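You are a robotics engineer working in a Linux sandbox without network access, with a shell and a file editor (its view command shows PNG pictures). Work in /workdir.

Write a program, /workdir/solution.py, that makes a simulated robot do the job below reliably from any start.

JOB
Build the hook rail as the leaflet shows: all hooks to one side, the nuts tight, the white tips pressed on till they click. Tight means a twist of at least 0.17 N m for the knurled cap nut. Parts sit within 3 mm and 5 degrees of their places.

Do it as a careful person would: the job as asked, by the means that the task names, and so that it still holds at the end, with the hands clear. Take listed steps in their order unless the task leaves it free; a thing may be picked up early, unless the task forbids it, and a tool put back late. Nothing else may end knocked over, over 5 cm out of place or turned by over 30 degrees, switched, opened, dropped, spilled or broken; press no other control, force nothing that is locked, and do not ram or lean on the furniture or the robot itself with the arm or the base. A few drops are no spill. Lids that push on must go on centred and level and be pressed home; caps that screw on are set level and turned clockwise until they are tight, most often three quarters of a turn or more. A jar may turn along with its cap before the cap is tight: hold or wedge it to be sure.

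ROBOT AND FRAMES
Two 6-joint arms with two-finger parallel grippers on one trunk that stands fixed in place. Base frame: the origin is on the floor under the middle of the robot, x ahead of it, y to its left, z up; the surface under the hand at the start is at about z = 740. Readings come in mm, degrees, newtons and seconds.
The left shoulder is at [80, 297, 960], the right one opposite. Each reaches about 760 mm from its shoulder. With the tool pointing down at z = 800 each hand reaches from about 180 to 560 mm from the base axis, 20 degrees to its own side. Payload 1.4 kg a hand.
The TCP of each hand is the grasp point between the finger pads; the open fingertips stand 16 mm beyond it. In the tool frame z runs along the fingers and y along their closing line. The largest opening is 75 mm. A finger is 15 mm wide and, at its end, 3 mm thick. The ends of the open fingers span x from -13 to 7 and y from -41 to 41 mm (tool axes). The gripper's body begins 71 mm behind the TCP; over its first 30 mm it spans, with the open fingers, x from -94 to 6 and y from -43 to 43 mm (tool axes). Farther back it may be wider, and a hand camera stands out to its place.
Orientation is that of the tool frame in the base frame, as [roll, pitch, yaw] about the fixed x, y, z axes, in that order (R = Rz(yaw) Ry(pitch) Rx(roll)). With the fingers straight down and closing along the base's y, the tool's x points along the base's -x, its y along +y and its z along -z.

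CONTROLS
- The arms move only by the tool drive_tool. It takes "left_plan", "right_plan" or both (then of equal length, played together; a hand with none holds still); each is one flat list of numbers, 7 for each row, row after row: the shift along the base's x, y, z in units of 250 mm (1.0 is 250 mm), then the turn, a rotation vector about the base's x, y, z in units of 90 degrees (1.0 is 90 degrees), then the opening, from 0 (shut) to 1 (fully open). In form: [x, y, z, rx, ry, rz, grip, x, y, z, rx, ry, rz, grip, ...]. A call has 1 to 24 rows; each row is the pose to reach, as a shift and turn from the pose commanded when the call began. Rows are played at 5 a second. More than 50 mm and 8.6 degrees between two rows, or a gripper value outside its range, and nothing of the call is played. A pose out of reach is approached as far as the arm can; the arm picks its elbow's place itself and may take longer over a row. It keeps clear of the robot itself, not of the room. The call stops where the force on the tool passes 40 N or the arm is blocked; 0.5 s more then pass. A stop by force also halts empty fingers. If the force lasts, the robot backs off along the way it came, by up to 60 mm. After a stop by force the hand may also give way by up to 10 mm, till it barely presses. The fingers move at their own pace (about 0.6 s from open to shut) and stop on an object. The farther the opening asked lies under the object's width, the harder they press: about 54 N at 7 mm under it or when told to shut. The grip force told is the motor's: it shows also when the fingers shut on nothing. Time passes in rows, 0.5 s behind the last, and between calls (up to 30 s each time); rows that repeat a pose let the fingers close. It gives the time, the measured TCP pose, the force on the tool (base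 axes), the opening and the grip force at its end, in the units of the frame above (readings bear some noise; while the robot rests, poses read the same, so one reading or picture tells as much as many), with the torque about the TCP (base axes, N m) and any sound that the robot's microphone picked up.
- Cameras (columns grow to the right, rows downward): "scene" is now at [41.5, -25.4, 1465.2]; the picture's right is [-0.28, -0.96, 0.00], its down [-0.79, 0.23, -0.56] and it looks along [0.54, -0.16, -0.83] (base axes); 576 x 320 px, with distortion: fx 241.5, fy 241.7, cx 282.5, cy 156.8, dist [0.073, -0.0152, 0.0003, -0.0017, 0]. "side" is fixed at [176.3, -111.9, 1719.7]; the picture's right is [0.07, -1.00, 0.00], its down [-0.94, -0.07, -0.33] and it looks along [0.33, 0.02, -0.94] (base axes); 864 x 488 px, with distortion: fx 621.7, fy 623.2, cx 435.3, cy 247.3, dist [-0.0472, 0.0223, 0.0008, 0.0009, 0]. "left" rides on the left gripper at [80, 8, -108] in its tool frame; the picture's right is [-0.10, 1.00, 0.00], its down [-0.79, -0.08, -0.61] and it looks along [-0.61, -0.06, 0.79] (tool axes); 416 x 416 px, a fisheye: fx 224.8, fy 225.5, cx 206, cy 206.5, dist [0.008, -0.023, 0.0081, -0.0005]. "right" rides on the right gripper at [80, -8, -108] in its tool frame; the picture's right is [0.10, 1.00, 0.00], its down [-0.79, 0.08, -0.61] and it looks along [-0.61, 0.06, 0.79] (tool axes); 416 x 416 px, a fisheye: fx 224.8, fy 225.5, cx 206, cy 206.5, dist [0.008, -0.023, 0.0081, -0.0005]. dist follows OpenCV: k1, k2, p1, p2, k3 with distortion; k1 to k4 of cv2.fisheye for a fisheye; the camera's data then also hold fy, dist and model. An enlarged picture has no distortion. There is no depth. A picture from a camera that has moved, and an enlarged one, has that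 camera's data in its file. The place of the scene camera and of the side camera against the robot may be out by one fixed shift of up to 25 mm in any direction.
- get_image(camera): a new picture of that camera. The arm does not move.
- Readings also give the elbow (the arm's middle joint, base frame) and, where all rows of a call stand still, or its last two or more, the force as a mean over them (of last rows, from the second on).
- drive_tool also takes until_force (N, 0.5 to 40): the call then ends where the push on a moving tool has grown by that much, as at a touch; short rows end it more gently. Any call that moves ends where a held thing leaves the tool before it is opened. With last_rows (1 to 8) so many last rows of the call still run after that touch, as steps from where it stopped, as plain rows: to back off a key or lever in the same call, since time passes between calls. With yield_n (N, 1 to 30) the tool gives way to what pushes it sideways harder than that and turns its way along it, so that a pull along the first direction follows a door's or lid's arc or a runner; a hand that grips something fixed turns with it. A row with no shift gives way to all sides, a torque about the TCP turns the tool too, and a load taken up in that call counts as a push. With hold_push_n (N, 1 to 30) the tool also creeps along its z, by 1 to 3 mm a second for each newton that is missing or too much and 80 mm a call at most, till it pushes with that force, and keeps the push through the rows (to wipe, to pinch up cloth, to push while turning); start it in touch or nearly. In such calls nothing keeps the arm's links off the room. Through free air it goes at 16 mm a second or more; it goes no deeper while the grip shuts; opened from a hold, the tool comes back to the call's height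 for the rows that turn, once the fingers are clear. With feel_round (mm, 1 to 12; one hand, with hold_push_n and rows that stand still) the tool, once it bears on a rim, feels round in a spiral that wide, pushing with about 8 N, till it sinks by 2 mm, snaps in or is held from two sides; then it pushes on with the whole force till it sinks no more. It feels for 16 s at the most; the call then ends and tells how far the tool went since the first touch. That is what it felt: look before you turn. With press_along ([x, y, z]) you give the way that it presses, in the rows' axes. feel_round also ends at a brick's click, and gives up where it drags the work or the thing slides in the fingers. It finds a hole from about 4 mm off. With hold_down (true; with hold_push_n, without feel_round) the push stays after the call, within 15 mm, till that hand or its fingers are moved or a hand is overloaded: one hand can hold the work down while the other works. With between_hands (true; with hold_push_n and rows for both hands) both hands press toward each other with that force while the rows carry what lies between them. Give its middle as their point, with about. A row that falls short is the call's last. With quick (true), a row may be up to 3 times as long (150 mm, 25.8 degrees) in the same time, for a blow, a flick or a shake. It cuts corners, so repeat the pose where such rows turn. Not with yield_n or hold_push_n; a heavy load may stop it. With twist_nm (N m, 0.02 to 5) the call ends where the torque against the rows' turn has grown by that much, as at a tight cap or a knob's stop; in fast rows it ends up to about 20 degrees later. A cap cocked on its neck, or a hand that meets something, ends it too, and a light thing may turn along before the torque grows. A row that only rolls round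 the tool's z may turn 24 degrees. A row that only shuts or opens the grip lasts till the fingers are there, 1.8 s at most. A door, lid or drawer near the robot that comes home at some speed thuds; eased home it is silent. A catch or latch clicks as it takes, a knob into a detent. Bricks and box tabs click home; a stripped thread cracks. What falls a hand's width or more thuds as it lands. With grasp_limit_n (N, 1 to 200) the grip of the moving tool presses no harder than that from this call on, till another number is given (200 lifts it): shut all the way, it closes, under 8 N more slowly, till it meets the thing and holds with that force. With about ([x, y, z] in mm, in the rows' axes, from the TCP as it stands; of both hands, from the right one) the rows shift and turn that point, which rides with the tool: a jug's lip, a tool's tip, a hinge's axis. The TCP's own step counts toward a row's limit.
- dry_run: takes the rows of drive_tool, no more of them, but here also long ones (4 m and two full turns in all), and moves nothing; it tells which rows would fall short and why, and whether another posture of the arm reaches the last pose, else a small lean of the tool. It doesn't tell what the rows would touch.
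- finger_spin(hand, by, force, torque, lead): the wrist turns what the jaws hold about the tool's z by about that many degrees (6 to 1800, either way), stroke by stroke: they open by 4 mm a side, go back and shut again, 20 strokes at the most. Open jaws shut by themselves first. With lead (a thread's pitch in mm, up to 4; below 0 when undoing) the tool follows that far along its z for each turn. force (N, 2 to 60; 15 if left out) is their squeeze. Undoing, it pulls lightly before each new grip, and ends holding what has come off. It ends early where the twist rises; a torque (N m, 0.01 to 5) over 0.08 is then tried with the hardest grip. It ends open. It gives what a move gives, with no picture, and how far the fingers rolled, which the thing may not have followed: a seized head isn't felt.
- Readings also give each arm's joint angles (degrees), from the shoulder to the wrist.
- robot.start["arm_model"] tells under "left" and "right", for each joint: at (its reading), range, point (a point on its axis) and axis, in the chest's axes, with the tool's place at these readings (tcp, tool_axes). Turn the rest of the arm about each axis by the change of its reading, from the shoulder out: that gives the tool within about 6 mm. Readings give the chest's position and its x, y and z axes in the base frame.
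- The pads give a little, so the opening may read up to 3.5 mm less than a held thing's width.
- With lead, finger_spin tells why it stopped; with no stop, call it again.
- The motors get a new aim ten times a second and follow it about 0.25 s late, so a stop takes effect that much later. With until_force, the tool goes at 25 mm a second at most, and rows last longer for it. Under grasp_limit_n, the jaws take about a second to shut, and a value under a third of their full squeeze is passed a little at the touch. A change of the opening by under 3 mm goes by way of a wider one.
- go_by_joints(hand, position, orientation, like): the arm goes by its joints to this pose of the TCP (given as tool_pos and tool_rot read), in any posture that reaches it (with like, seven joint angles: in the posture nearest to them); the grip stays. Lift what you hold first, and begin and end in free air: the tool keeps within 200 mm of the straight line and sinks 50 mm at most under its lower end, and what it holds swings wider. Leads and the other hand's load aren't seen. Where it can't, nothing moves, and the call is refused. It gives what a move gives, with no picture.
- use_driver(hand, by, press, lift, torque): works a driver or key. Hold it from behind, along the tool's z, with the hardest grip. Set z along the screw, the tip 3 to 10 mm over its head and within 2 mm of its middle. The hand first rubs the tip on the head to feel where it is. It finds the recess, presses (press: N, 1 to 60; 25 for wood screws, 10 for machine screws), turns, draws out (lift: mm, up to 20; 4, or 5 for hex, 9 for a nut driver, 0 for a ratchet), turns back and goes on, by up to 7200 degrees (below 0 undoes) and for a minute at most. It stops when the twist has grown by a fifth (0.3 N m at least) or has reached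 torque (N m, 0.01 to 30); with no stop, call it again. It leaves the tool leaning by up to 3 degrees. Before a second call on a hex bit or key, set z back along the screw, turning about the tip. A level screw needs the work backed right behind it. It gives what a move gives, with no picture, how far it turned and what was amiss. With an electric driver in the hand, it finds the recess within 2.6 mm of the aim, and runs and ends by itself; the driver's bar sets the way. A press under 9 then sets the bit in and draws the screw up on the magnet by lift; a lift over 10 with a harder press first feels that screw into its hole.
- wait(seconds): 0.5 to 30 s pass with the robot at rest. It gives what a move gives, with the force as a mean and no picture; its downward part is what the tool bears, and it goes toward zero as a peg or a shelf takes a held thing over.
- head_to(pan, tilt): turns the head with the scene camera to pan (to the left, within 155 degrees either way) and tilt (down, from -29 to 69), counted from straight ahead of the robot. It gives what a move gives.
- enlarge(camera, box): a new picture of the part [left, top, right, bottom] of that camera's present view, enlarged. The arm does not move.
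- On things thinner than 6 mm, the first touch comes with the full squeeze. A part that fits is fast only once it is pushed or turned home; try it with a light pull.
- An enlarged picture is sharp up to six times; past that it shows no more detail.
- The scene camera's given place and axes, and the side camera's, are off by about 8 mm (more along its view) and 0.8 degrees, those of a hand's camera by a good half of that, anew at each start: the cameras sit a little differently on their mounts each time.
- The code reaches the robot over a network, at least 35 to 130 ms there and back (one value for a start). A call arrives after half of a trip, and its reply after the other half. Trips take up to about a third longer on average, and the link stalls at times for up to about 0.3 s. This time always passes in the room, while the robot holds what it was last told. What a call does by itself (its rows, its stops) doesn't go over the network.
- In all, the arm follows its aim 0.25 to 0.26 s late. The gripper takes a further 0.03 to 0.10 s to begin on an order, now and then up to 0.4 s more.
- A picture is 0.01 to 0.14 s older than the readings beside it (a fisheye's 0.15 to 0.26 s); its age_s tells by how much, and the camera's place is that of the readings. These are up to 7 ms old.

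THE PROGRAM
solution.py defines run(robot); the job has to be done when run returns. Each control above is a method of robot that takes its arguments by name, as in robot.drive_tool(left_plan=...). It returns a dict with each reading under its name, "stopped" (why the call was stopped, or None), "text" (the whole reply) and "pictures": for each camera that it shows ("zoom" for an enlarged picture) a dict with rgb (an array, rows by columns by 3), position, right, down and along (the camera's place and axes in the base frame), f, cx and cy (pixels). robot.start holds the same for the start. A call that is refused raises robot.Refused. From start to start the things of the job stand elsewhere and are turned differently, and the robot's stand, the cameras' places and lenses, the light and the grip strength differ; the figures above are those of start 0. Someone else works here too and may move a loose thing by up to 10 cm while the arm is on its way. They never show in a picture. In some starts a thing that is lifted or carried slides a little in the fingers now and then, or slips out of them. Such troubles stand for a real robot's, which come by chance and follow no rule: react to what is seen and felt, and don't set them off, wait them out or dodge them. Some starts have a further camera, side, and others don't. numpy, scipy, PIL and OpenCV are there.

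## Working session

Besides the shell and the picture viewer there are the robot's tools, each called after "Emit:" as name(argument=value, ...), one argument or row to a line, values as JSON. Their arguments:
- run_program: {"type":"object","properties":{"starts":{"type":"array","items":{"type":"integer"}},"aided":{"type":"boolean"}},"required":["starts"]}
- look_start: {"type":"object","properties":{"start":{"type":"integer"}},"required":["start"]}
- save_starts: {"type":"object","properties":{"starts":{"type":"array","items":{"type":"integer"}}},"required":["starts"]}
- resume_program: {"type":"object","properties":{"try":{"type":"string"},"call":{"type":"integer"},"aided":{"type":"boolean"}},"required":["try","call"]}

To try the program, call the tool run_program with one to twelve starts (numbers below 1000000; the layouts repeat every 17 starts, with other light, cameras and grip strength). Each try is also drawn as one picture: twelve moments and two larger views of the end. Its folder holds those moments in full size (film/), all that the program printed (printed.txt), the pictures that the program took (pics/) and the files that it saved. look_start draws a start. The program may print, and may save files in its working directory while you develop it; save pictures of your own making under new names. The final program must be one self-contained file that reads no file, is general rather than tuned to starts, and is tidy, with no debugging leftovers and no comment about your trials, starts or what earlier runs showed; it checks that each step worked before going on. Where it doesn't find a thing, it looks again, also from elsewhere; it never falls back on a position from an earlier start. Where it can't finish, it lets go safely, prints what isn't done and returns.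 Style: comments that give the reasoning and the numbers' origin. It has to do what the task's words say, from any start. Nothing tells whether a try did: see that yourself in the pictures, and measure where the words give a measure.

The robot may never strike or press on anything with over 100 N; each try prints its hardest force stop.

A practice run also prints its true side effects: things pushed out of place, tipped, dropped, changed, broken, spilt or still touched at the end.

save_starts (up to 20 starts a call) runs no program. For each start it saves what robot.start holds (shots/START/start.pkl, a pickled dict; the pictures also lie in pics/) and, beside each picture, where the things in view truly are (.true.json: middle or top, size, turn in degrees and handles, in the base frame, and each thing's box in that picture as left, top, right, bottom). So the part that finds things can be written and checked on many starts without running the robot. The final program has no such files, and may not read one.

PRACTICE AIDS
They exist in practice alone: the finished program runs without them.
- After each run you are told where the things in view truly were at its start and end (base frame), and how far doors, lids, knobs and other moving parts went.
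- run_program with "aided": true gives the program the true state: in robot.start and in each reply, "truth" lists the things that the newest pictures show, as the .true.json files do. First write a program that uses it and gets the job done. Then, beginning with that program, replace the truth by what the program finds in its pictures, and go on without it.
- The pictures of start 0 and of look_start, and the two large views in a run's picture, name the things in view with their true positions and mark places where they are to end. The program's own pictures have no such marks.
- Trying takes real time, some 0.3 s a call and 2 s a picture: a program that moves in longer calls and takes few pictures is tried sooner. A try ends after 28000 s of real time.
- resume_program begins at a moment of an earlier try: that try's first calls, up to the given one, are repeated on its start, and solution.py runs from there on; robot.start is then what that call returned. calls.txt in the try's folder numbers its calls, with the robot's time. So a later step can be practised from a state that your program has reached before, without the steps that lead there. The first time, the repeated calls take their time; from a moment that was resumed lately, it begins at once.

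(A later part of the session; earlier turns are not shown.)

```bash
cd /workdir; for s in 61 44; do grep -v "^     \|settle\|^cal \|finger" runs/029_start$s/log.txt | sed -n '/STATE/,$p' | cut -c1-200; done; echo; grep "^table" runs/029_start61/log.txt; echo ==== ; grep -v "^     \|settle\|^cal \|^finger" runs/029_start52/log.txt | sed -n '/STATE/,$p' | cut -c1-230
```

```text
STATE cal 99.80 call 106 {'drive_tool': [56, 114.1], 'head_to': [1, 1.6], 'get_image': [3, 5.4], 'enlarge': [46, 63.9]}
  route 1 51.12
  route 1 26.96
== sweep [ 210. -300.  740.] right [('tip', array([ 185., -249.,  740.]))]
  route 1 19.50
  route 1 19.83
== examine tip [ 184.7 -249.4  740. ] right 185.10
  found 1 tip [ 184.4 -250.   740.6] -0.00
  found 0 [] [] []
== shove tip right [ 184.4 -250.   740.6] [75.6 30.  -0. ] [-0.7  0.2 -0.7] 185.10
  route 12 5.43
look tip [ 1.2 -0.2  2.9] 0.99
behind [ 2.1 -1.5  1.2] [ 0.9 -0.6  0.7]
shoved [-2.3 -2.4  1.5] [-0.2 -0.1 -0.2]
  route 1 32.98
  route 1 33.60
== examine tip [ 261.2 -220.2  740. ] right 227.60
  found 1 tip [ 252.2 -224.2  740. ] -0.00
  found 0 [] [] []
END [('spacer', array([270., -81., 740.])), ('nut', array([264.,  42., 740.])), ('nut', array([263.,  -7., 740.])), ('tip', array([ 252., -224.,  740.]))] 17 227.60
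DONE
STATE cal 97.00 call 116 {'drive_tool': [59, 115.50000000000001], 'head_to': [1, 1.4], 'get_image': [3, 5.0], 'enlarge': [53, 60.60000000000001]}
  route 1 50.16
  route 1 28.98
== sweep [ 210. -300.  740.] right [('tip', array([ 189., -242.,  740.])), ('nut', array([ 158., -172.,  740.])), ('nut', array([ 166., -394.,  740.])), ('spacer', array([ 162., -422.,  740.]))]
  route 1 20.14
  route 1 20.56
== examine tip [ 189.1 -242.1  740. ] right 185.90
  found 1 tip [ 189.6 -241.4  741.1] -0.00
  found 0 [] [] []
== examine nut [ 157.7 -171.6  740. ] None 185.90
== examine nut [ 165.5 -393.9  740. ] None 185.90
  route 1 13.47
  route 1 19.90
== examine spacer [ 161.6 -422.2  740. ] right 211.10
  found 0 [] [] []
== shove tip right [ 189.6 -241.4  741.1] [70.4 21.4 -0. ] [-0.7  0.2 -0.7] 211.10
  route 12 1.20
look tip [ 1.7 -1.3  2.3] 0.99
behind [ 1.4 -2.1  1. ] [ 0.9 -0.8 -1.3]
shoved [-1.2 -3.3  0.2] [ 0.6  0.1 -0.1]
  route 1 29.61
  route 1 31.55
== examine tip [ 261.7 -221.3  740. ] right 243.90
  found 1 tip [ 250.7 -220.5  739.4] 0.00
  found 0 [] [] []
END [('spacer', array([275., -72., 740.])), ('nut', array([270.,  53., 740.])), ('nut', array([268.,   2., 740.])), ('tip', array([ 251., -220.,  739.]))] 17 243.90
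DONE

table [358.9  40.4 755.5] [1.5 2.1 1.3]
table [358.9  40.3 755.4] [2.7 3.6 3.4]
table [ 379.4 -520.8  755.5] [ 0.7 -1.1  1.6]
table [ 379.7 -520.4  755.5] [ 0.5 -0.7  1.4]
table [ 599.3 -460.6  752.5] [ 0.1 -0.2  2.7]
table [ 599.2 -460.8  752.5] [ 0.8 -0.4  2.4]
table [498.6 160.5 768.1] [-2.1  2.   0.2]
table [500.  160.2 754. ] [-2.7  0.8  1.4]
table [500.1 160.  754. ] [-3.7  1.2  0.7]
table [337.8  59.1 753.5] [0.1 0.3 0.9]
table [338.   59.4 753.6] [-0.2  0.7  1.1]
table [619.3 260.8 756.5] [-0.9  0.7  1.3]
table [619.3 260.6 756.4] [-1.4 -0.1  1.9]
====
STATE cal 107.90 call 111 {'drive_tool': [59, 121.10000000000001], 'head_to': [1, 0.9], 'get_image': [3, 6.6], 'enlarge': [48, 57.300000000000004]}
== clear hook 0 -29.59 right [ 237.8 -420.1  740. ] [ 320. -520.  740.] 107.90
  route 1 81.04
  route 1 20.77
look hook [ 3.1 -6.4  0.3] 2.98 0.66
look hook [-0.3 -0.5 -0.1] 0.23 0.74
shut 5.70 [-0.4  0.3 -0.4] [-0.1  0.3 -1. ]
held 5.70 [-0.6  0.1 -0.6] [ 0.5  0.4 -0. ] 0.67
  route 1 25.10
held 5.70 [ 0.3 -0.2 -0.6] [-0.1  0.1  0.1] 0.70
set down True [0.2 1.2 1.9]
== clear tip -40 10.00 right [202.7 -19.5 740. ] [260.  20. 740.] 207.10
  route 3 13.86
look tip [-2.   0.7  2. ] 0.00 0.87
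look tip [ 2.8 -1.7 -0.1] 0.00 0.00
SETBACK a tip is not where it was 222.70
  route 1 22.68
follow [-0.1  0.   1. ] -0.11 0.51
survey 232.40 bar 497 -117, hook 503 -561, hook 416 -448, hook 259 -323, hook 320 -519, nut 619 82, nut 395 231, nut 262 -175, nut 253 -59, spacer 565 -43, spacer 486 91, spacer 448 31, spacer 317 64, tip 340 -247, tip 307 -101, t
  route 1 24.66
  route 1 24.63
== examine tip [202.7 -19.5 740. ] right 255.30
  found 0 [] [] []
  route 1 25.04
  route 1 31.61
== examine tip [217.9 -70.9 740. ] right 266.90
  found 1 tip [217.  -73.  739.9] 0.00
  found 0 [] [] []
== clear tip -40 20.00 right [217.  -73.  739.9] [260.  20. 740.] 266.90
  route 1 10.22
look tip [0.1 1.9 1.4] 0.00 1.00
look tip [ 1.1 -0.9  2.7] 0.00 1.00
shut 17.80 [3.  2.3 7.6] [-0.9  0.1  2.7]
SETBACK the fingers missed a tip 291.30
  route 3 13.64
follow [ 0.3 -1.1  1. ] -0.08 0.51
survey 300.90 bar 497 -118, hook 503 -561, hook 416 -448, hook 259 -323, hook 320 -519, nut 619 82, nut 395 231, nut 262 -175, nut 253 -59, spacer 565 -43, spacer 486 91, spacer 448 31, spacer 317 64, tip 340 -247, tip 307 -101, t
  route 1 30.02
  route 1 29.91
== examine tip [217. -73. 740.] right 322.30
  found 1 tip [216.8 -72.9 739.8] 0.00
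  found 0 [] [] []
== clear tip -40 20.00 right [216.8 -72.9 739.8] [260.  20. 740.] 322.30
  route 1 10.19
look tip [-0.1  2.2  1.3] 0.00 1.00
look tip [ 1.  -1.   2.9] 0.00 1.00
shut 18.00 [-0.3 -0.3  4.3] [-0.9 -0.2  2.6]
SETBACK the fingers missed a tip 346.50
  route 3 13.49
follow [0.7 0.  1. ] -0.63 0.62
survey 356.00 bar 497 -117, hook 503 -561, hook 416 -448, hook 259 -323, hook 320 -519, nut 619 82, nut 395 231, nut 262 -175, nut 253 -59, spacer 565 -43, spacer 486 91, spacer 448 31, spacer 317 64, tip 340 -247, tip 307 -101, t
  route 1 29.90
  route 1 29.90
== examine tip [216.8 -72.9 740. ] right 377.70
  found 1 tip [217.  -73.  740.5] -0.00
  found 0 [] [] []
== clear tip -40 20.00 right [217.  -73.  740.5] [260.  20. 740.] 377.70
  route 1 10.21
look tip [0.2 1.7 0.9] 0.00 1.00
look tip [ 0.7 -0.2  2.6] 0.00 1.00
shut 17.80 [-0.8 -1.   5.1] [-0.1 -0.   2.9]
SETBACK the fingers missed a tip 401.80
  route 3 13.54
follow [0.6 0.  1. ] -0.50 0.57
survey 410.90 bar 497 -117, hook 503 -561, hook 416 -448, hook 259 -323, hook 320 -519, nut 619 82, nut 395 231, nut 262 -175, nut 253 -59, spacer 565 -43, spacer 486 91, spacer 448 31, spacer 317 64, tip 340 -247, tip 307 -101, t
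  route 1 24.57
  route 1 24.68
== examine tip [217. -73. 740.] right 430.40
  found 1 tip [217.6 -72.2 739.2] -0.00
  found 0 [] [] []
== clear tip -40 20.00 right [217.6 -72.2 739.2] [260.  20. 740.] 430.40
  route 2 10.04
look tip [-0.8  1.9  1.8] 0.00 0.91
look tip [ 0.9 -1.6  2.2] 0.00 0.93
shut 18.00 [-0.9 -1.7  4.5] [-0.2  1.3  2.2]
SETBACK the fingers missed a tip 454.50
  route 3 13.51
follow [0. 0. 1.] -0.17 0.50
survey 463.40 bar 497 -117, hook 503 -561, hook 416 -448, hook 259 -323, hook 320 -519, nut 619 82, nut 395 231, nut 262 -175, nut 253 -59, spacer 565 -43, spacer 486 91, spacer 448 31, spacer 317 64, tip 340 -247, tip 307 -101, t
  route 1 30.92
  route 1 30.95
== examine tip [217.6 -72.2 740. ] right 484.30
  found 1 tip [217.1 -73.1 739.7] 0.00
  found 0 [] [] []
== clear tip -40 20.00 right [217.1 -73.1 739.7] [260.  20. 740.] 484.30
  route 1 10.24
look tip [0.3 2.2 1.6] 0.00 0.98
look tip [ 0.  -0.7  3.2] 0.00 1.00
shut 17.80 [1.3 0.5 5.5] [-0.5  0.2  3.3]
SETBACK the fingers missed a tip 507.30
  route 3 13.19
follow [0.5 1.  1. ] -1.37 0.60
survey 516.40 bar 496 -116, hook 503 -561, hook 416 -448, hook 259 -323, hook 320 -519, nut 619 82, nut 395 231, nut 262 -175, nut 253 -59, spacer 565 -43, spacer 486 91, spacer 448 31, spacer 317 64, tip 340 -247, tip 307 -101, t
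  route 1 30.12
  route 1 30.02
== examine tip [217.1 -73.1 740. ] right 537.40
  found 1 tip [216.7 -73.  739.2] 0.00
  found 0 [] [] []
== clear tip -40 20.00 right [216.7 -73.  739.2] [260.  20. 740.] 537.40
  route 1 10.20
look tip [-0.1  2.6  1.6] 0.00 0.96
look tip [ 1.3 -0.7  3.3] 0.00 0.89
shut 17.80 [-0.8 -0.5  6.1] [-1.4  0.3  2.8]
SETBACK the fingers missed a tip 562.30
  route 1 10.03
follow [ 0.2 -1.1  1. ] -0.07 0.51
survey 571.80 bar 497 -118, hook 503 -561, hook 416 -448, hook 259 -323, hook 320 -519, nut 619 82, nut 395 231, nut 262 -175, nut 253 -59, spacer 565 -43, spacer 486 91, spacer 448 31, spacer 317 64, tip 340 -247, tip 307 -101, t
  route 1 29.78
  route 1 29.57
== examine tip [216.7 -73.  740. ] right 593.30
  found 1 tip [216.8 -72.7 740.3] 0.00
  found 0 [] [] []
== clear tip -40 20.00 right [216.8 -72.7 740.3] [260.  20. 740.] 593.30
  route 1 10.13
look tip [0.7 1.7 1. ] 0.00 1.00
look tip [-0.  -0.6  1.4] 0.00 0.98
shut 18.00 [-0.1 -1.2  4.4] [1.  0.7 2.6]
SETBACK the fingers missed a tip 617.80
FAILED Traceback (most recent call last):
  File "solution.py", line 2207, in run
    J.persist(J.clear_board);log('END',[(p.kind,p.pos.round()) for p in J.known_parts() if p.pos[0]<300],len(J.loose),J.right.reply['time_s']);log('DONE')
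    ~~~~~~~~~^^^^^^^^^^^^^^^
  File "solution.py", line 2134, in persist
    return step(*arguments)
  File "solution.py", line 1832, in clear_board
    self.take(arm, grip, start, parts[0])
    ~~~~~~~~~^^^^^^^^^^^^^^^^^^^^^^^^^^^^
  File "solution.py", line 1689, in take
    self.grasp(arm, grip, part, known)
    ~~~~~~~~~~^^^^^^^^^^^^^^^^^^^^^^^^
  File "solution.py", line 1679, in grasp
    raise Setback("the fingers missed a %s" % part.kind)
<run_path>.Setback: the fingers missed a tip
```

View /workdir/runs/029_start52/film.png

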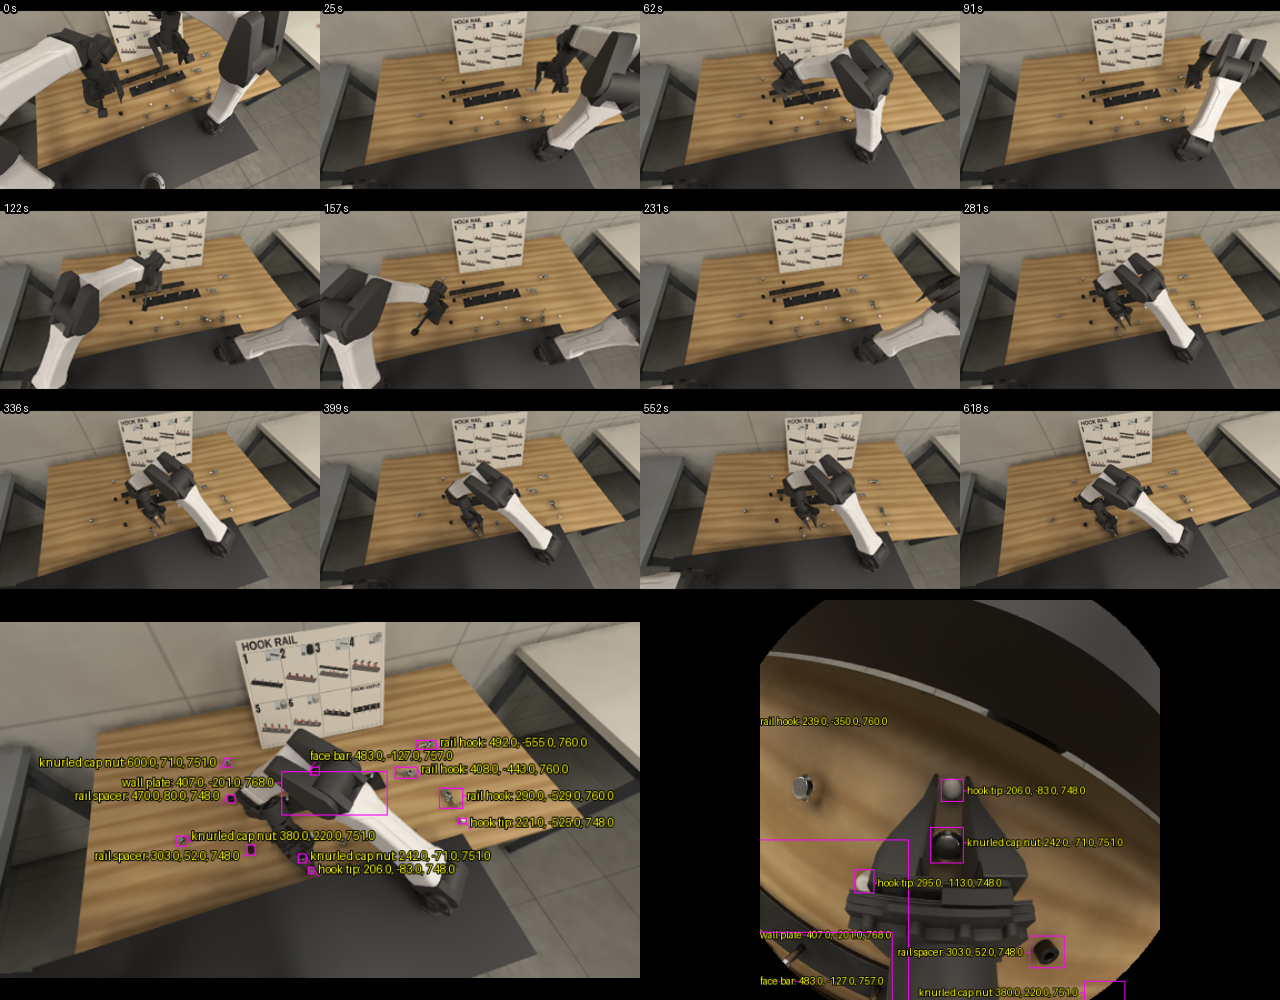

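```bash
cd /workdir && wc -l src/*.py dev/*.py && cat src/50_plan.py
```

```text
   116 src/10_kin.py
   237 src/15_shapes.py
    55 src/20_view.py
   164 src/25_fit.py
   192 src/30_survey.py
   306 src/40_arm.py
   268 src/50_plan.py
   293 src/60_job.py
   221 src/65_hands.py
   301 src/70_build.py
    48 dev/00_log.py
    33 dev/collect1.py
    17 dev/e1.py
    16 dev/e2.py
    23 dev/e3.py
    35 dev/e4.py
    12 dev/e5.py
    57 dev/e6.py
    17 dev/e7.py
    17 dev/e8.py
     8 dev/e9.py
     6 dev/main.py
  2442 total


# ---------------------------------------------------------------- choosing a grip

# Where a part is held: its width between the pads, and how far over its foot the
# fingertips end (on a hook's hub clear of the saddle, on the bar a little under it).
HOLDS = {"spacer": (20, 3), "nut": (22, 5), "tip": (15, 3), "hook": (20, 10), "prong": (7, 27), "bar": (30, -3),
         "lying spacer": (20, 2.5), "lying nut": (22, 3), "lying tip": (15, 2.5),
         "spacer ends": (16, 2.5), "nut ends": (22, 3), "tip ends": (16, 2.5),
         "left-lying hook": (38, 15.5), "right-lying hook": (38, 15.5),
         "upturned nut": (22, 8), "upturned tip": (15, 4), "upturned hook": (21.5, 6)}
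SIDE_ROOM = 7.0                      # between an open finger and the part
TILTS = (0, 5, 10, -10, 15, 20, -20, 25, 30, -30, 35, 40, -40, -42, 44, 48, 52, 56, 60)
HOVER = 45.0                         # how far a hand draws back from its work
MARGINS = (2.5, 1.3, 0.3)            # between the hand and other things: as a rule, and at a pinch
ROOMY = 9.0                          # a gap that covers all doubt about their places


class Grip:
    """The tool's pose in a part's frame. Tilting the hand about its closing line adds up
    to 200 mm of reach and leaves the pads flat on the part's upright sides."""

    def __init__(self, hold, tilt, turned=0.0, roll=0.0):
        self.hold, self.tilt, self.turned, self.roll = hold, tilt, turned, roll
        self.width, low = HOLDS[hold]
        self.opening = self.width + 2 * SIDE_ROOM
        self.axes = attitude(turned, tilt, roll)
        askew = abs(wrap(turned, 180)) * (hold == "hook")
        if hold == "hook" and not askew:         # a tilted pad's corner fits into the saddle's notch
            low -= 0.09 * abs(tilt)
        # The pad's lowest 4 mm go over the part's middle; beside that they would squeeze it out.
        pad = PAD @ self.axes.T
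        lowest = pad[:, 2].min()
        self.pinch = PRONG * (hold == "prong") + UP * (low + 3)
        self.pos = (self.pinch - pad[pad[:, 2] < lowest + 4].mean(0)) * [1, 1, 0] + UP * (low - lowest)
        self.cost = 2 * abs(tilt) + 4 * abs(roll) + 60 * (hold == "prong") + askew

    def like(self, other):
        return (self.hold, self.turned) == (other.hold, other.turned) and abs(self.tilt - other.tilt) < 8

    def on(self, part):
        return part.world(self.pos), part.axes @ self.axes


def grips(kind, most, any_way=False):
    """The ways to hold a part with at most that tilt, the best first.
    With `any_way`, also those that serve only to move it."""
    tilts = [tilt for tilt in TILTS if abs(tilt) <= most]
    if kind in ROUND:
        found = [Grip(kind, tilt) for tilt in tilts]
    elif kind == "bar":      # across its middle, where it hangs level
        found = [Grip(kind, tilt, turned, roll) for tilt in range(-30, 21, 5) for turned in (-90, 90)
                 for roll in (0, -4, 4, -8, 8, -12, 12, -16, 16)]
    else:
        found = [Grip(kind, tilt, turned) for tilt in tilts for turned in (0, 180)]
    if kind == "hook":       # the fingers have to pass either side of its arm
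        found += [Grip(kind, tilt, side + askew) for tilt in tilts if abs(tilt) <= min(most - 10, 30)
                  for side in (0, 180) for askew in (-15, 15, -30, 30)]
        found += [Grip("prong", tilt, turned) for tilt in tilts for turned in range(0, 360, 15) if any_way]
    if kind.startswith("lying") and any_way:
        found += [Grip(kind.split()[-1] + " ends", tilt, turned) for tilt in tilts for turned in (-90, 90)]
    return sorted(found, key=lambda grip: grip.cost)


def turning_over(kind):
    """How far to turn a fallen part about its closing line, and the grips that allow it. The table
    leaves the hand 52 degrees one way and 44 the other. 75 bring a part well past its tipping point, 96 a hook off its back."""
    swing, tilts = (96, [52]) if kind == "upturned hook" else (75, [35, 40, 45])
    return turn(1, -swing), [Grip(kind, tilt, 180) for tilt in tilts]


def drawn_back(pose, distance):
    """Straight up, and a little back for a tilted hand, which has less reach higher up."""
    pos, axes = pose
    return pos + distance * (UP - 0.3 * axes[..., 2] * [1, 1, 0]), axes


class Workplace:
    """Where everything is, and how a hand gets about between it."""

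    def __init__(self):
        self.plate = self.leaflet = self.map = None
        self.loose = []          # parts on the table, the bar among them
        self.doubtful = []       # guesses at things on the table that need a close look
        self.fitted = []         # parts on the rail
        self.blocks = []
        self.margin = MARGINS[0]
        self.let_down_by = []    # grips that have failed

    def on_plate(self, thing):
        return thing.carried_by(self.plate.pos, self.plate.axes)

    def move_plate(self, plate):
        own = [part.seen_from(self.plate.pos, self.plate.axes) for part in self.fitted]
        self.plate = plate
        self.fitted = [self.on_plate(part) for part in own]

    def wanted(self, kind):
        """How many parts of this kind the rail still lacks."""
        return (1 if kind == "bar" else len(STUD_PLACES)) - sum(part.kind == kind for part in self.fitted)

    def things(self, but=None):
        things = [self.plate, self.leaflet] + self.fitted + self.loose + self.doubtful + self.blocks
        return [thing for thing in things if thing is not None and thing is not but]

    def room_round(self, arm, grip, place, but):
        """How many mm the open hand has to spare round a part at that place, and on its way in."""
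        pose, things = grip.on(place), self.things(but)
        if place.sort == "hook":             # the rest of it is in the way too; a fallen one's rod lies low
            rest = HOOK_BODY if grip.hold == "prong" else HOOK_ARM if grip.hold == "hook" else place.solids[:2]
            things.append(Thing("rest", place.pos, place.axes, rest))
        heights = [(pose[0] + solid.corners @ pose[1].T)[:, 2].min() - TABLE for solid in arm.shape(grip.opening)]
        if min(heights[:2]) < 1.5 or min(heights[2:]) < 4:         # the first two solids are the fingers' ends
            return 0
        return arm.clearance([drawn_back(pose, mm) for mm in (0, 15, HOVER)], grip.opening, things)

    def best_place(self, arm, grip, places, but, limit=np.inf):
        """Of these (cost, place) pairs the cheapest that this grip can serve, with its cost.
        A round part that stands upright is given the yaw that suits the hand."""
        model = places[0][1]
        swings = turn(2, np.arange(-180, 180, 10) if model.kind in ROUND and model.axes[2, 2] > 0.9 else [0])
        extra = np.repeat([cost for cost, _ in places], len(swings))
        pos = np.repeat([place.pos for _, place in places], len(swings), 0)
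        axes = np.concatenate([swings @ place.axes for _, place in places])
        pose = pos + axes @ grip.pos, axes @ grip.axes
        slack = np.minimum(arm.slack(*pose), arm.slack(*drawn_back(pose, HOVER)))
        aslant = np.abs(wrap(heading(pose[1][..., 1]) - 90 - heading(pos - arm.base)))
        costs = extra + 0.1 * aslant + np.maximum(aslant - 75, 0) + 150 / np.maximum(slack, 1)
        best = limit, None
        for i in np.argsort(costs)[:400]:
            if slack[i] > 2 * self.margin and costs[i] < best[0]:
                place = model.at(pos[i], axes[i])
                room = self.room_round(arm, grip, place, but)
                cost = costs[i] + 3 * max(ROOMY - room, 0)
                if room > self.margin and cost < best[0]:
                    best = cost, place
        return best

    def transfer(self, arm, part, targets, choices):
        """The best of these grips with which the arm can move the part to one of the
        (cost, place) targets: the grip and the part's poses before and after, or None."""
        best_cost, best = np.inf, None
        for grip in choices:
            if grip.cost >= best_cost or not targets:
                break
            cost = grip.cost + 25 * sum(grip.like(other) for other in self.let_down_by)
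            taking, start = self.best_place(arm, grip, [(cost, part)], part, best_cost)
            if start:
                leaving, end = self.best_place(arm, grip, targets, part, best_cost - taking)
                if end:
                    best_cost, best = taking + leaving, (grip, start, end)
        return best

    def open_table(self, but=None):
        """Points all over the table, and how much room there is round each."""
        x, y = np.meshgrid(np.arange(260.0, 640, 20), np.arange(-660.0, 400, 20))
        points = np.c_[x.ravel(), y.ravel(), np.full(x.size, TABLE)]
        gaps = [thing.gap(points + 5 * UP) for thing in self.things(but)]
        return points, np.min([self.map.bare(points) + 10] + gaps, 0)

    def free_spots(self, part, arm, lean=None):
        """(cost, place) pairs on the table where the part lies well for this arm, or is
        to be left at that lean. The more room the better. A hook is wanted as it will sit,
        and a fallen part where the hand can tip it up."""
        points, room = self.open_table(but=part)
        reach = norm((points - arm.base)[:, :2])
        costs = np.maximum(70 - room, 0) + 0.15 * np.maximum(np.abs(reach - 350) - 50, 0)
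        costs += 0.03 * (norm(points - part.pos) + norm(points - self.plate.pos))
        costs += 50 * (norm(points - part.pos) < 40) * (lean is None)        # its present place has not served
        shape = part.at((0, 0, 0), np.eye(3) if lean is None else lean)
        shape = shape.at(-UP * shape.skin[:, 2].min() * (lean is not None))
        swings = np.arange(-180, 180, 20) if part.kind not in ROUND or lean is not None else np.zeros(1)
        yaws = turn(2, self.plate.yaw + 180 + swings)
        tipping = turning_over(part.kind)[1] if part.kind in RESTS and lean is None else []
        chosen, spots = [], []
        for i in np.argsort(costs):
            if room[i] > 32 and 200 < reach[i] < 500 and all(norm(points[i] - points[k]) > 35 for k in chosen):
                chosen.append(i)
                # How much room it has, whichever way it is turned; a hook that tips over needs its whole length.
                skins = points[i] + shape.skin[::4] @ yaws.transpose(0, 2, 1)
                gaps = [thing.gap(skins).min(1) for thing in self.things(but=part) if thing.gap(points[i]) < 100]
                good = np.min(gaps + [self.map.bare(skins * [1, 1, 0] + TABLE * UP).min(1)], 0) > 12
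                good &= lean is None or part.sort != "hook" or room[i] > 55
                if tipping:
                    slacks = np.array([arm.slack(points[i] + yaws @ grip.pos, yaws @ grip.axes) for grip in tipping])
                    good &= slacks.max(0) > 12
                    good[good] = [self.room_round(arm, tipping[k], shape.carried_by(points[i], axes), part) > self.margin
                                  for k, axes in zip(slacks.argmax(0)[good], yaws[good])]
                spots += [(costs[i] + abs(swing) * (part.kind == "hook"), shape.carried_by(points[i], axes))
                          for swing, axes in zip(swings[good], yaws[good])]
        return spots

    def shoving(self, arm, part):
        """The hand's poses before and after it slides the part into the open with the back of its shut
        fingers, and the part's shift; None if there is no way. Leaning over it, they get under the board too."""
        def behind(shift, axes, height):
            """The fingers that high over the table, and 3 mm short of the part."""
            pos = (middle - axes @ [-2, 0, FINGERTIP]) * [1, 1, 0] + UP * (TABLE + height - (ends.skin @ axes[2]).min())
            return next(pos for pos in pos - np.outer(range(120), unit(shift)) if ends.at(pos, axes).gap(part.skin).min() > 3)

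        middle, others = part.skin.mean(0), self.things(but=part)
        ends = Thing("fingers", (0, 0, 0), solids=fingers(0, 60))
        points, room = self.open_table(but=part)
        shifts = (points - middle) * [1, 1, 0]
        costs = np.where((room > 25) & (np.abs(norm(shifts) - 80) < 45), norm(shifts) - np.minimum(room, 60), np.inf)
        for height, shift in itertools.product((5, 9), shifts[np.argsort(costs)[:np.isfinite(costs).sum()]]):
            trail = part.skin[::3] + np.linspace(0.15 * shift, shift, 12)[:, None] + UP
            if min(thing.gap(trail).min() for thing in others) < 0:
                continue
            for lean, tilt, side in itertools.product((0, 25, 40, 45, 50), (0, 25), (-1, 1)):
                # The hand rights itself on the way, which lifts the wrist over the rail.
                first, last = (attitude(heading(shift) + 90 * side, tilt, angle * side) for angle in (lean, lean / 2))
                start, end = (behind(shift, first, height), first), (behind(shift, last, 5) + shift, last)
                poses = [(start[0] - mm * first[:, 2], first) for mm in (60, 30, 0)] + between(start, end, 15, 7)
                if min(arm.slack(*pose) for pose in poses) > 5 and arm.clearance(poses, 0, others) > 0:
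                    return start, end, shift
        return None

    def vantage(self, arm, point, height, aside, side=0):
        """Two poses, that far to either side, from which the open hand looks down on this point
        of the table from about that high, if it can `side` degrees round it; None if there are none."""
        things, screens = self.things(), (BODY.at(arm.base - arm.told_base), self.leaflet)
        ways = itertools.product(TILTS, range(-90, 91, 30), (0, 40, 80))
        for tilt, swing, ahead in sorted(ways, key=lambda way: abs(way[0]) + abs(way[1] - side) / 2 + way[2] / 4):
            axes = attitude(heading(point - arm.base) + swing, tilt)
            pos = point - (height + FINGERTIP) * axes[:, 2] - ahead * axes[:, 0]
            poses = [(pos + mm * axes[:, 1], axes) for mm in (aside, -aside)]
            sight = np.linspace(point + 15 * UP, pos + axes @ arm.mount[0], 30)
            if (min(arm.slack(*pose) for pose in poses) > 4 and pos[2] > TABLE + 55
                    and arm.clearance(poses, FULL_OPENING, things) > 15
                    and all(thing.gap(sight).min() > 8 for thing in screens if thing)):
                return poses
        return None

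    def route(self, arm, target):
        """Poses from the hand's aim to the target: up, clear of the board, across and down."""
        def in_the_open(pose, height, pull):
            pos, axes = drawn_back(pose, max(TABLE + height - pose[0][2], 0))
            inward = unit((arm.base - pos) * [1, 1, 0])
            above = next((pos + mm * inward for mm in range(0, 200, 10) if arm.slack(pos + mm * inward, axes) > 4), pos)
            pos = above + inward * min(pull, max(norm((above - arm.base)[:2]) - 380, 0))
            if abs(pos[1]) < 520 and pos[2] < 1000:          # by the board
                pos[0] = max(pos[0], 300)
            pos = next((end for end in np.linspace(pos, above, 11) if arm.slack(end, axes) > 4), above)
            return (above, axes), (pos, axes)

        def safety(poses):
            slack = min(arm.slack(*pose) for pose in poses)
            return min(arm.clearance(poses, arm.opening, things, arm.load), 10 + 10 * slack)

        things, routes = self.things(), []
        detours = (70, 0), (115, 0), (115, 70), (170, 70), (170, 200), (280, 200)
        for (height, pull), across in itertools.product(detours, (arm.arc, arm.swing)):
            corners = [arm.goal, *in_the_open(arm.goal, height, pull), *in_the_open(target, height, pull)[::-1], target]
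            poses = []
            for leg, (origin, end) in enumerate(zip(corners, corners[1:])):
                if leg == 2:
                    poses += across(origin, end)
                elif norm(end[0] - origin[0]) > 1:
                    poses += arm.line(*end, step=25.0, origin=origin)
            routes.append((safety(poses[:-1] or poses), poses))
            if routes[-1][0] > 10:
                break
        best, poses = max(routes, key=lambda route: route[0])
        log("  route", len(routes), best)
        if best < 0 and best < safety([arm.goal]) - 2:       # from a tight spot, the hand has to get out
            raise Setback("the %s hand has no clear way" % arm.side)
        return poses
```

```bash
cd /workdir && cat src/65_hands.py
```

```text
# ---------------------------------------------------------------- taking up and setting down

TRAIL = 1.3                  # how far over its aim a hand ends that comes down
# The least share of a part's outline that shows when it is there. Edges drown in
# chrome's reflections, and most in those of an upturned hook's saddle.
LEAST_MATCH = {"spacer": 0.4, "tip": 0.55, "upturned hook": 0.2}


def holding(load, place):
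    """The hand's pose that brings its load to this place."""
    axes = place.axes @ load.axes.T
    return place.pos - axes @ load.pos, axes


class Hands(Eyes):
    """Takes parts up, and moves them to where the hand that fits them can use them."""

    def grasp(self, arm, grip, part, known):
        """Shut the fingers on the part, which is on the lists as `known`."""
        # Two looks from 45 mm apart tell how far away it is.
        pos, axes = drawn_back(grip.on(part), HOVER)
        sides = [(pos + mm * unit(axes[:, 1] * [1, 1, 0]), axes) for mm in (45, -45, 30, -30, 0)]
        first = next((pose for pose in sides if arm.slack(*pose) > 3 and arm.clearance(
            [pose, ((pos + pose[0]) / 2, axes)], grip.opening, self.things()) > 10), sides[-1])
        self.travel(arm, first, opening=grip.opening)
        fits, height = [], part.pos[2]
        for reach, play, turns in ((18, 3, 10), (5, 2, 2)):
            if fits:
                arm.move(*drawn_back(grip.on(part), HOVER))
            arm.settle(*(drawn_back(grip.on(part), 24) if fits else first))
            fits.append(self.sight_part(arm, part, reach, [play, play, 1.5, 0, 0], turns, but=known))
            log("look", part.kind, fits[-1].pos - part.pos, wrap(fits[-1].yaw - part.yaw), fits[-1].match)
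            if fits[-1].match < LEAST_MATCH.get(part.kind, 0.3):
                raise Gone("a %s is not where it was" % part.kind)
            part = fits[-1] if part.kind == "bar" else crossing(fits, height)
        pos, axes = grip.on(part)
        above = pos + 12 * UP, axes
        if arm.play(arm.line(*above, 6.0) + arm.line(pos - TRAIL * UP, axes, 4.0, above), until_force=12):
            log("met", arm.pose[0] - pos, arm.force)
            if arm.pose[0][2] > pos[2] + 3.5:
                raise Setback("the fingers met something beside a %s" % part.kind)
            arm.move(arm.goal[0] + 2.5 * UP)
        arm.grip(0)
        log("shut", arm.width, arm.force, arm.pose[0] - pos)
        if abs(arm.width + PAD_GIVE - grip.width) > 2.6:
            raise Setback("the fingers missed a %s" % part.kind)
        load = part.seen_from(*arm.pose)
        load.pos[1] -= load.world(grip.pinch)[1]             # the pads centre it between them
        arm.load, arm.hold, arm.source = load.at(load.pos, grip.axes.T), grip, part

    def take(self, arm, grip, part, known):
        """Pick up the part. If that goes wrong, both it and the grip stay in doubt."""
        self.loose.remove(known)
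        self.doubtful.append(known)
        self.let_down_by.append(grip)
        self.grasp(arm, grip, part, known)
        self.doubtful.remove(known)
        pos, axes = grip.on(arm.source)
        above = pos + 12 * UP, axes
        arm.play(arm.line(*above, 5.0) + arm.line(*drawn_back((pos, axes), HOVER), 15.0, above))
        self.check_load(arm)
        self.let_down_by.pop()

    def check_load(self, arm):
        """Look how the load lies in the hand now; it may have slid."""
        load = arm.load
        found = self.sight_part(arm, load.carried_by(*arm.pose), 6, [1, 1, 1, 2, 2], 16, level=False)
        new = found.seen_from(*found.view.tool)
        log("held", arm.width, new.pos - load.pos, to_rotvec(new.axes @ load.axes.T), found.match)
        if found.match < min(LEAST_MATCH.get(load.kind, 0.3), 0.3):
            raise Setback("a %s does not lie in the hand as it should" % load.kind)
        arm.load = new
        return found

    def release(self, arm, opening):
        arm.load = None
        arm.grip(opening)
        pos, axes = arm.goal
        arm.play(arm.line(pos + 22 * UP, step=8.0) + [drawn_back((pos, axes), HOVER)])

    def set_down(self, arm, spot):
        """Put the load on the table. One that leans there is left to tip over onto its foot."""
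        self.travel(arm, drawn_back(holding(arm.load, spot), HOVER))
        self.check_load(arm)
        pos, axes = holding(arm.load, spot)
        arm.move(pos + 8 * UP, axes, step=15.0)
        touched = arm.lower(18)
        part = arm.load.carried_by(*arm.pose)
        log("set down", bool(touched), part.pos - spot.pos)
        if spot.axes[2, 2] > 0.99 and abs(part.pos[2] - spot.pos[2]) < 6 and touched:
            self.loose.append(part.at(np.r_[part.pos[:2], spot.pos[2]], turn(2, part.yaw)))
        else:
            self.doubtful.append(part)
        self.release(arm, arm.hold.opening)

    def put_back(self, arm):
        """Free the load from whatever it is on, and leave it where it was taken from."""
        for angle in (1.5, -1.5, 0):
            pos, axes = arm.goal
            height = TABLE + STUD_TOP + 35 - arm.load.carried_by(*arm.pose).skin[:, 2].min()
            if height < 0 or not arm.move(pos + height * UP, step=5.0, until_force=15):
                pos, axes = holding(arm.load, arm.source)
                if arm.slack(pos, axes) < 2:     # it has turned in the fingers
                    pos, axes = arm.hold.on(arm.source)
                self.travel(arm, drawn_back((pos, axes), HOVER))
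                arm.move(pos + 25 * UP, axes)
                arm.lower(35)
                break
            arm.move(arm.goal[0] - 2 * UP, turn(2, angle) @ axes)
        self.doubtful.append(arm.load.carried_by(*arm.pose))
        self.release(arm, arm.hold.opening)

    def relay(self, part, fitter):
        """An arm, a grip and the part's poses before and after, to move it to a good place
        for the hand that fits it, and to tip it up if it has fallen; None if there is no way."""
        arms = sorted((self.right, self.left), key=lambda arm: norm(part.pos - arm.base) + 100 * (arm is not fitter))
        ways = [turning_over(part.kind)] if part.kind in RESTS else []
        ways += [(None, grips(part.kind, most, any_way=True)) for most in (40, 60)]
        for lean, choices in ways:
            spots = self.free_spots(part, fitter, lean)
            for arm in arms:
                plan = self.transfer(arm, part, spots, choices)
                if plan:
                    return arm, *plan
        return None

    def fitters(self, place):
        """The arms that can bring a part to this place on the rail, each with its grips, the best first.
        The right hand has the finer calibration; beyond 535 mm it has to lean over by more than 20 degrees."""
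        arms = sorted((self.right, self.left),
                      key=lambda arm: max(norm((place.pos - arm.base)[:2]), 515) + 20 * (arm is self.left))
        for most, arm in itertools.product((30, 44), arms):
            choices = grips(place.kind, most)
            if any(self.best_place(arm, grip, [(0, place)], None)[1] for grip in choices):
                yield arm, choices

    def next_move(self, place):
        """The part to move next for this place on the rail, the arm, the grip, and the part's
        poses before and after. If no part can go there at once, one is brought nearer or
        stood up, or else a neighbour is cleared out of its way. None if no grip serves."""
        parts = [part for part in self.loose if part.sort == place.kind]
        neighbours = [other for other in self.loose
                      if other not in parts and min(part.gap(other.pos) for part in parts) < 50]
        for self.margin, movable in [(margin, parts) for margin in MARGINS] + [(MARGINS[1], neighbours)]:
            for fitter, choices in self.fitters(place):
                parts.sort(key=lambda part: (part.kind in RESTS, norm(part.pos - fitter.base)))
                for part in parts:
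                    plan = part.kind == place.kind and self.transfer(fitter, part, [(0, place)], choices)
                    if plan:
                        return part, fitter, *plan
                for part in movable:
                    plan = part.kind != "bar" and self.relay(part, fitter)
                    if plan:
                        return part, *plan
        return None

    def shove(self, parts):
        """Slide one of these parts into the open with the back of the shut fingers."""
        ways = ((part, arm, self.shoving(arm, part)) for part in parts for arm in (self.right, self.left) if part.kind != "bar")
        part, arm, plan = next((way for way in ways if way[2]), (parts[0], None, None))
        self.loose.remove(part)
        self.doubtful.append(part)
        if not plan:
            raise Setback("no hand can get at a %s" % part.kind)
        (pos, axes), end, shift = plan
        log("== shove", part.kind, arm.side, part.pos, shift, axes[:, 2], arm.reply["time_s"])
        hover = pos - 60 * axes[:, 2], axes
        self.travel(arm, hover, opening=0)
        arm.settle(*hover)
        found = self.sight_part(arm, part, 14, [3, 3, 1.5, 0, 0], 10, but=part)
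        log("look", part.kind, found.pos - part.pos, found.match)
        if found.match < LEAST_MATCH.get(part.kind, 0.3):
            raise Gone("a %s is not where it was" % part.kind)
        offset = (found.pos - part.pos) * [1, 1, 0]
        if arm.move(pos + offset, step=5.0, until_force=8):
            offset[2] += 2.5                                 # it has met the table
        log("behind", arm.pose[0] - pos, arm.force)
        self.doubtful[-1] = found.at(found.pos + shift)
        arm.move(end[0] + offset, end[1], step=5.0, until_force=12)
        log("shoved", arm.pose[0] - end[0], arm.force)
        pos, axes = arm.goal[0] - 4 * unit(shift), arm.goal[1]
        arm.play([(pos, axes)] + arm.line(pos - 60 * axes[:, 2], axes, 15.0, (pos, axes)))

    def clear_board(self):
        """A hand gets at parts by the robot's board only if it leans far out over the plate.
        So they are moved into the open while the plate is still bare."""
        for point in BY_BOARD:
            if len(self.known_parts()) < sum(map(self.wanted, ("bar", "spacer", "hook", "nut", "tip"))):
                self.scan(*point)
        board, self.margin = BODY.at(self.right.base - self.right.told_base), MARGINS[0]
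        for _ in range(4):
            parts = [part for part in self.known_parts() if board.gap(part.skin * [1, 1, 0] + 850 * UP).min() < HOVER]
            if not parts:
                return
            move = self.relay(parts[0], self.right)
            if move:
                arm, grip, start, end = move
                log("== clear", parts[0].kind, grip.tilt, start.yaw, arm.side, parts[0].pos, end.pos, arm.reply["time_s"])
                self.take(arm, grip, start, parts[0])
                self.set_down(arm, end)
            else:
                self.shove(parts)

    def fetch(self, seat):
        """Get a part for this seat into a hand. Gives the arm, and the pose that the part is to have on the rail."""
        for _ in range(6):
            self.take_stock(seat.kind)
            move = self.next_move(self.on_plate(seat))
            if not move:
                self.shove([part for part in self.loose if part.sort == seat.kind])
                continue
            part, arm, grip, start, end = move
            final = norm(end.pos - self.on_plate(seat).pos) < 1
            log("== fetch" if final else "== relay", part.kind, grip.tilt, grip.turned, grip.roll, grip.hold, arm.side, self.margin, part.pos, end.pos, end.yaw, arm.reply["time_s"])
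            self.take(arm, grip, start, part)
            if final:
                return arm, end
            self.set_down(arm, end)
        raise Setback("no %s comes to stand where a hand can take it to the rail" % seat.kind)
```

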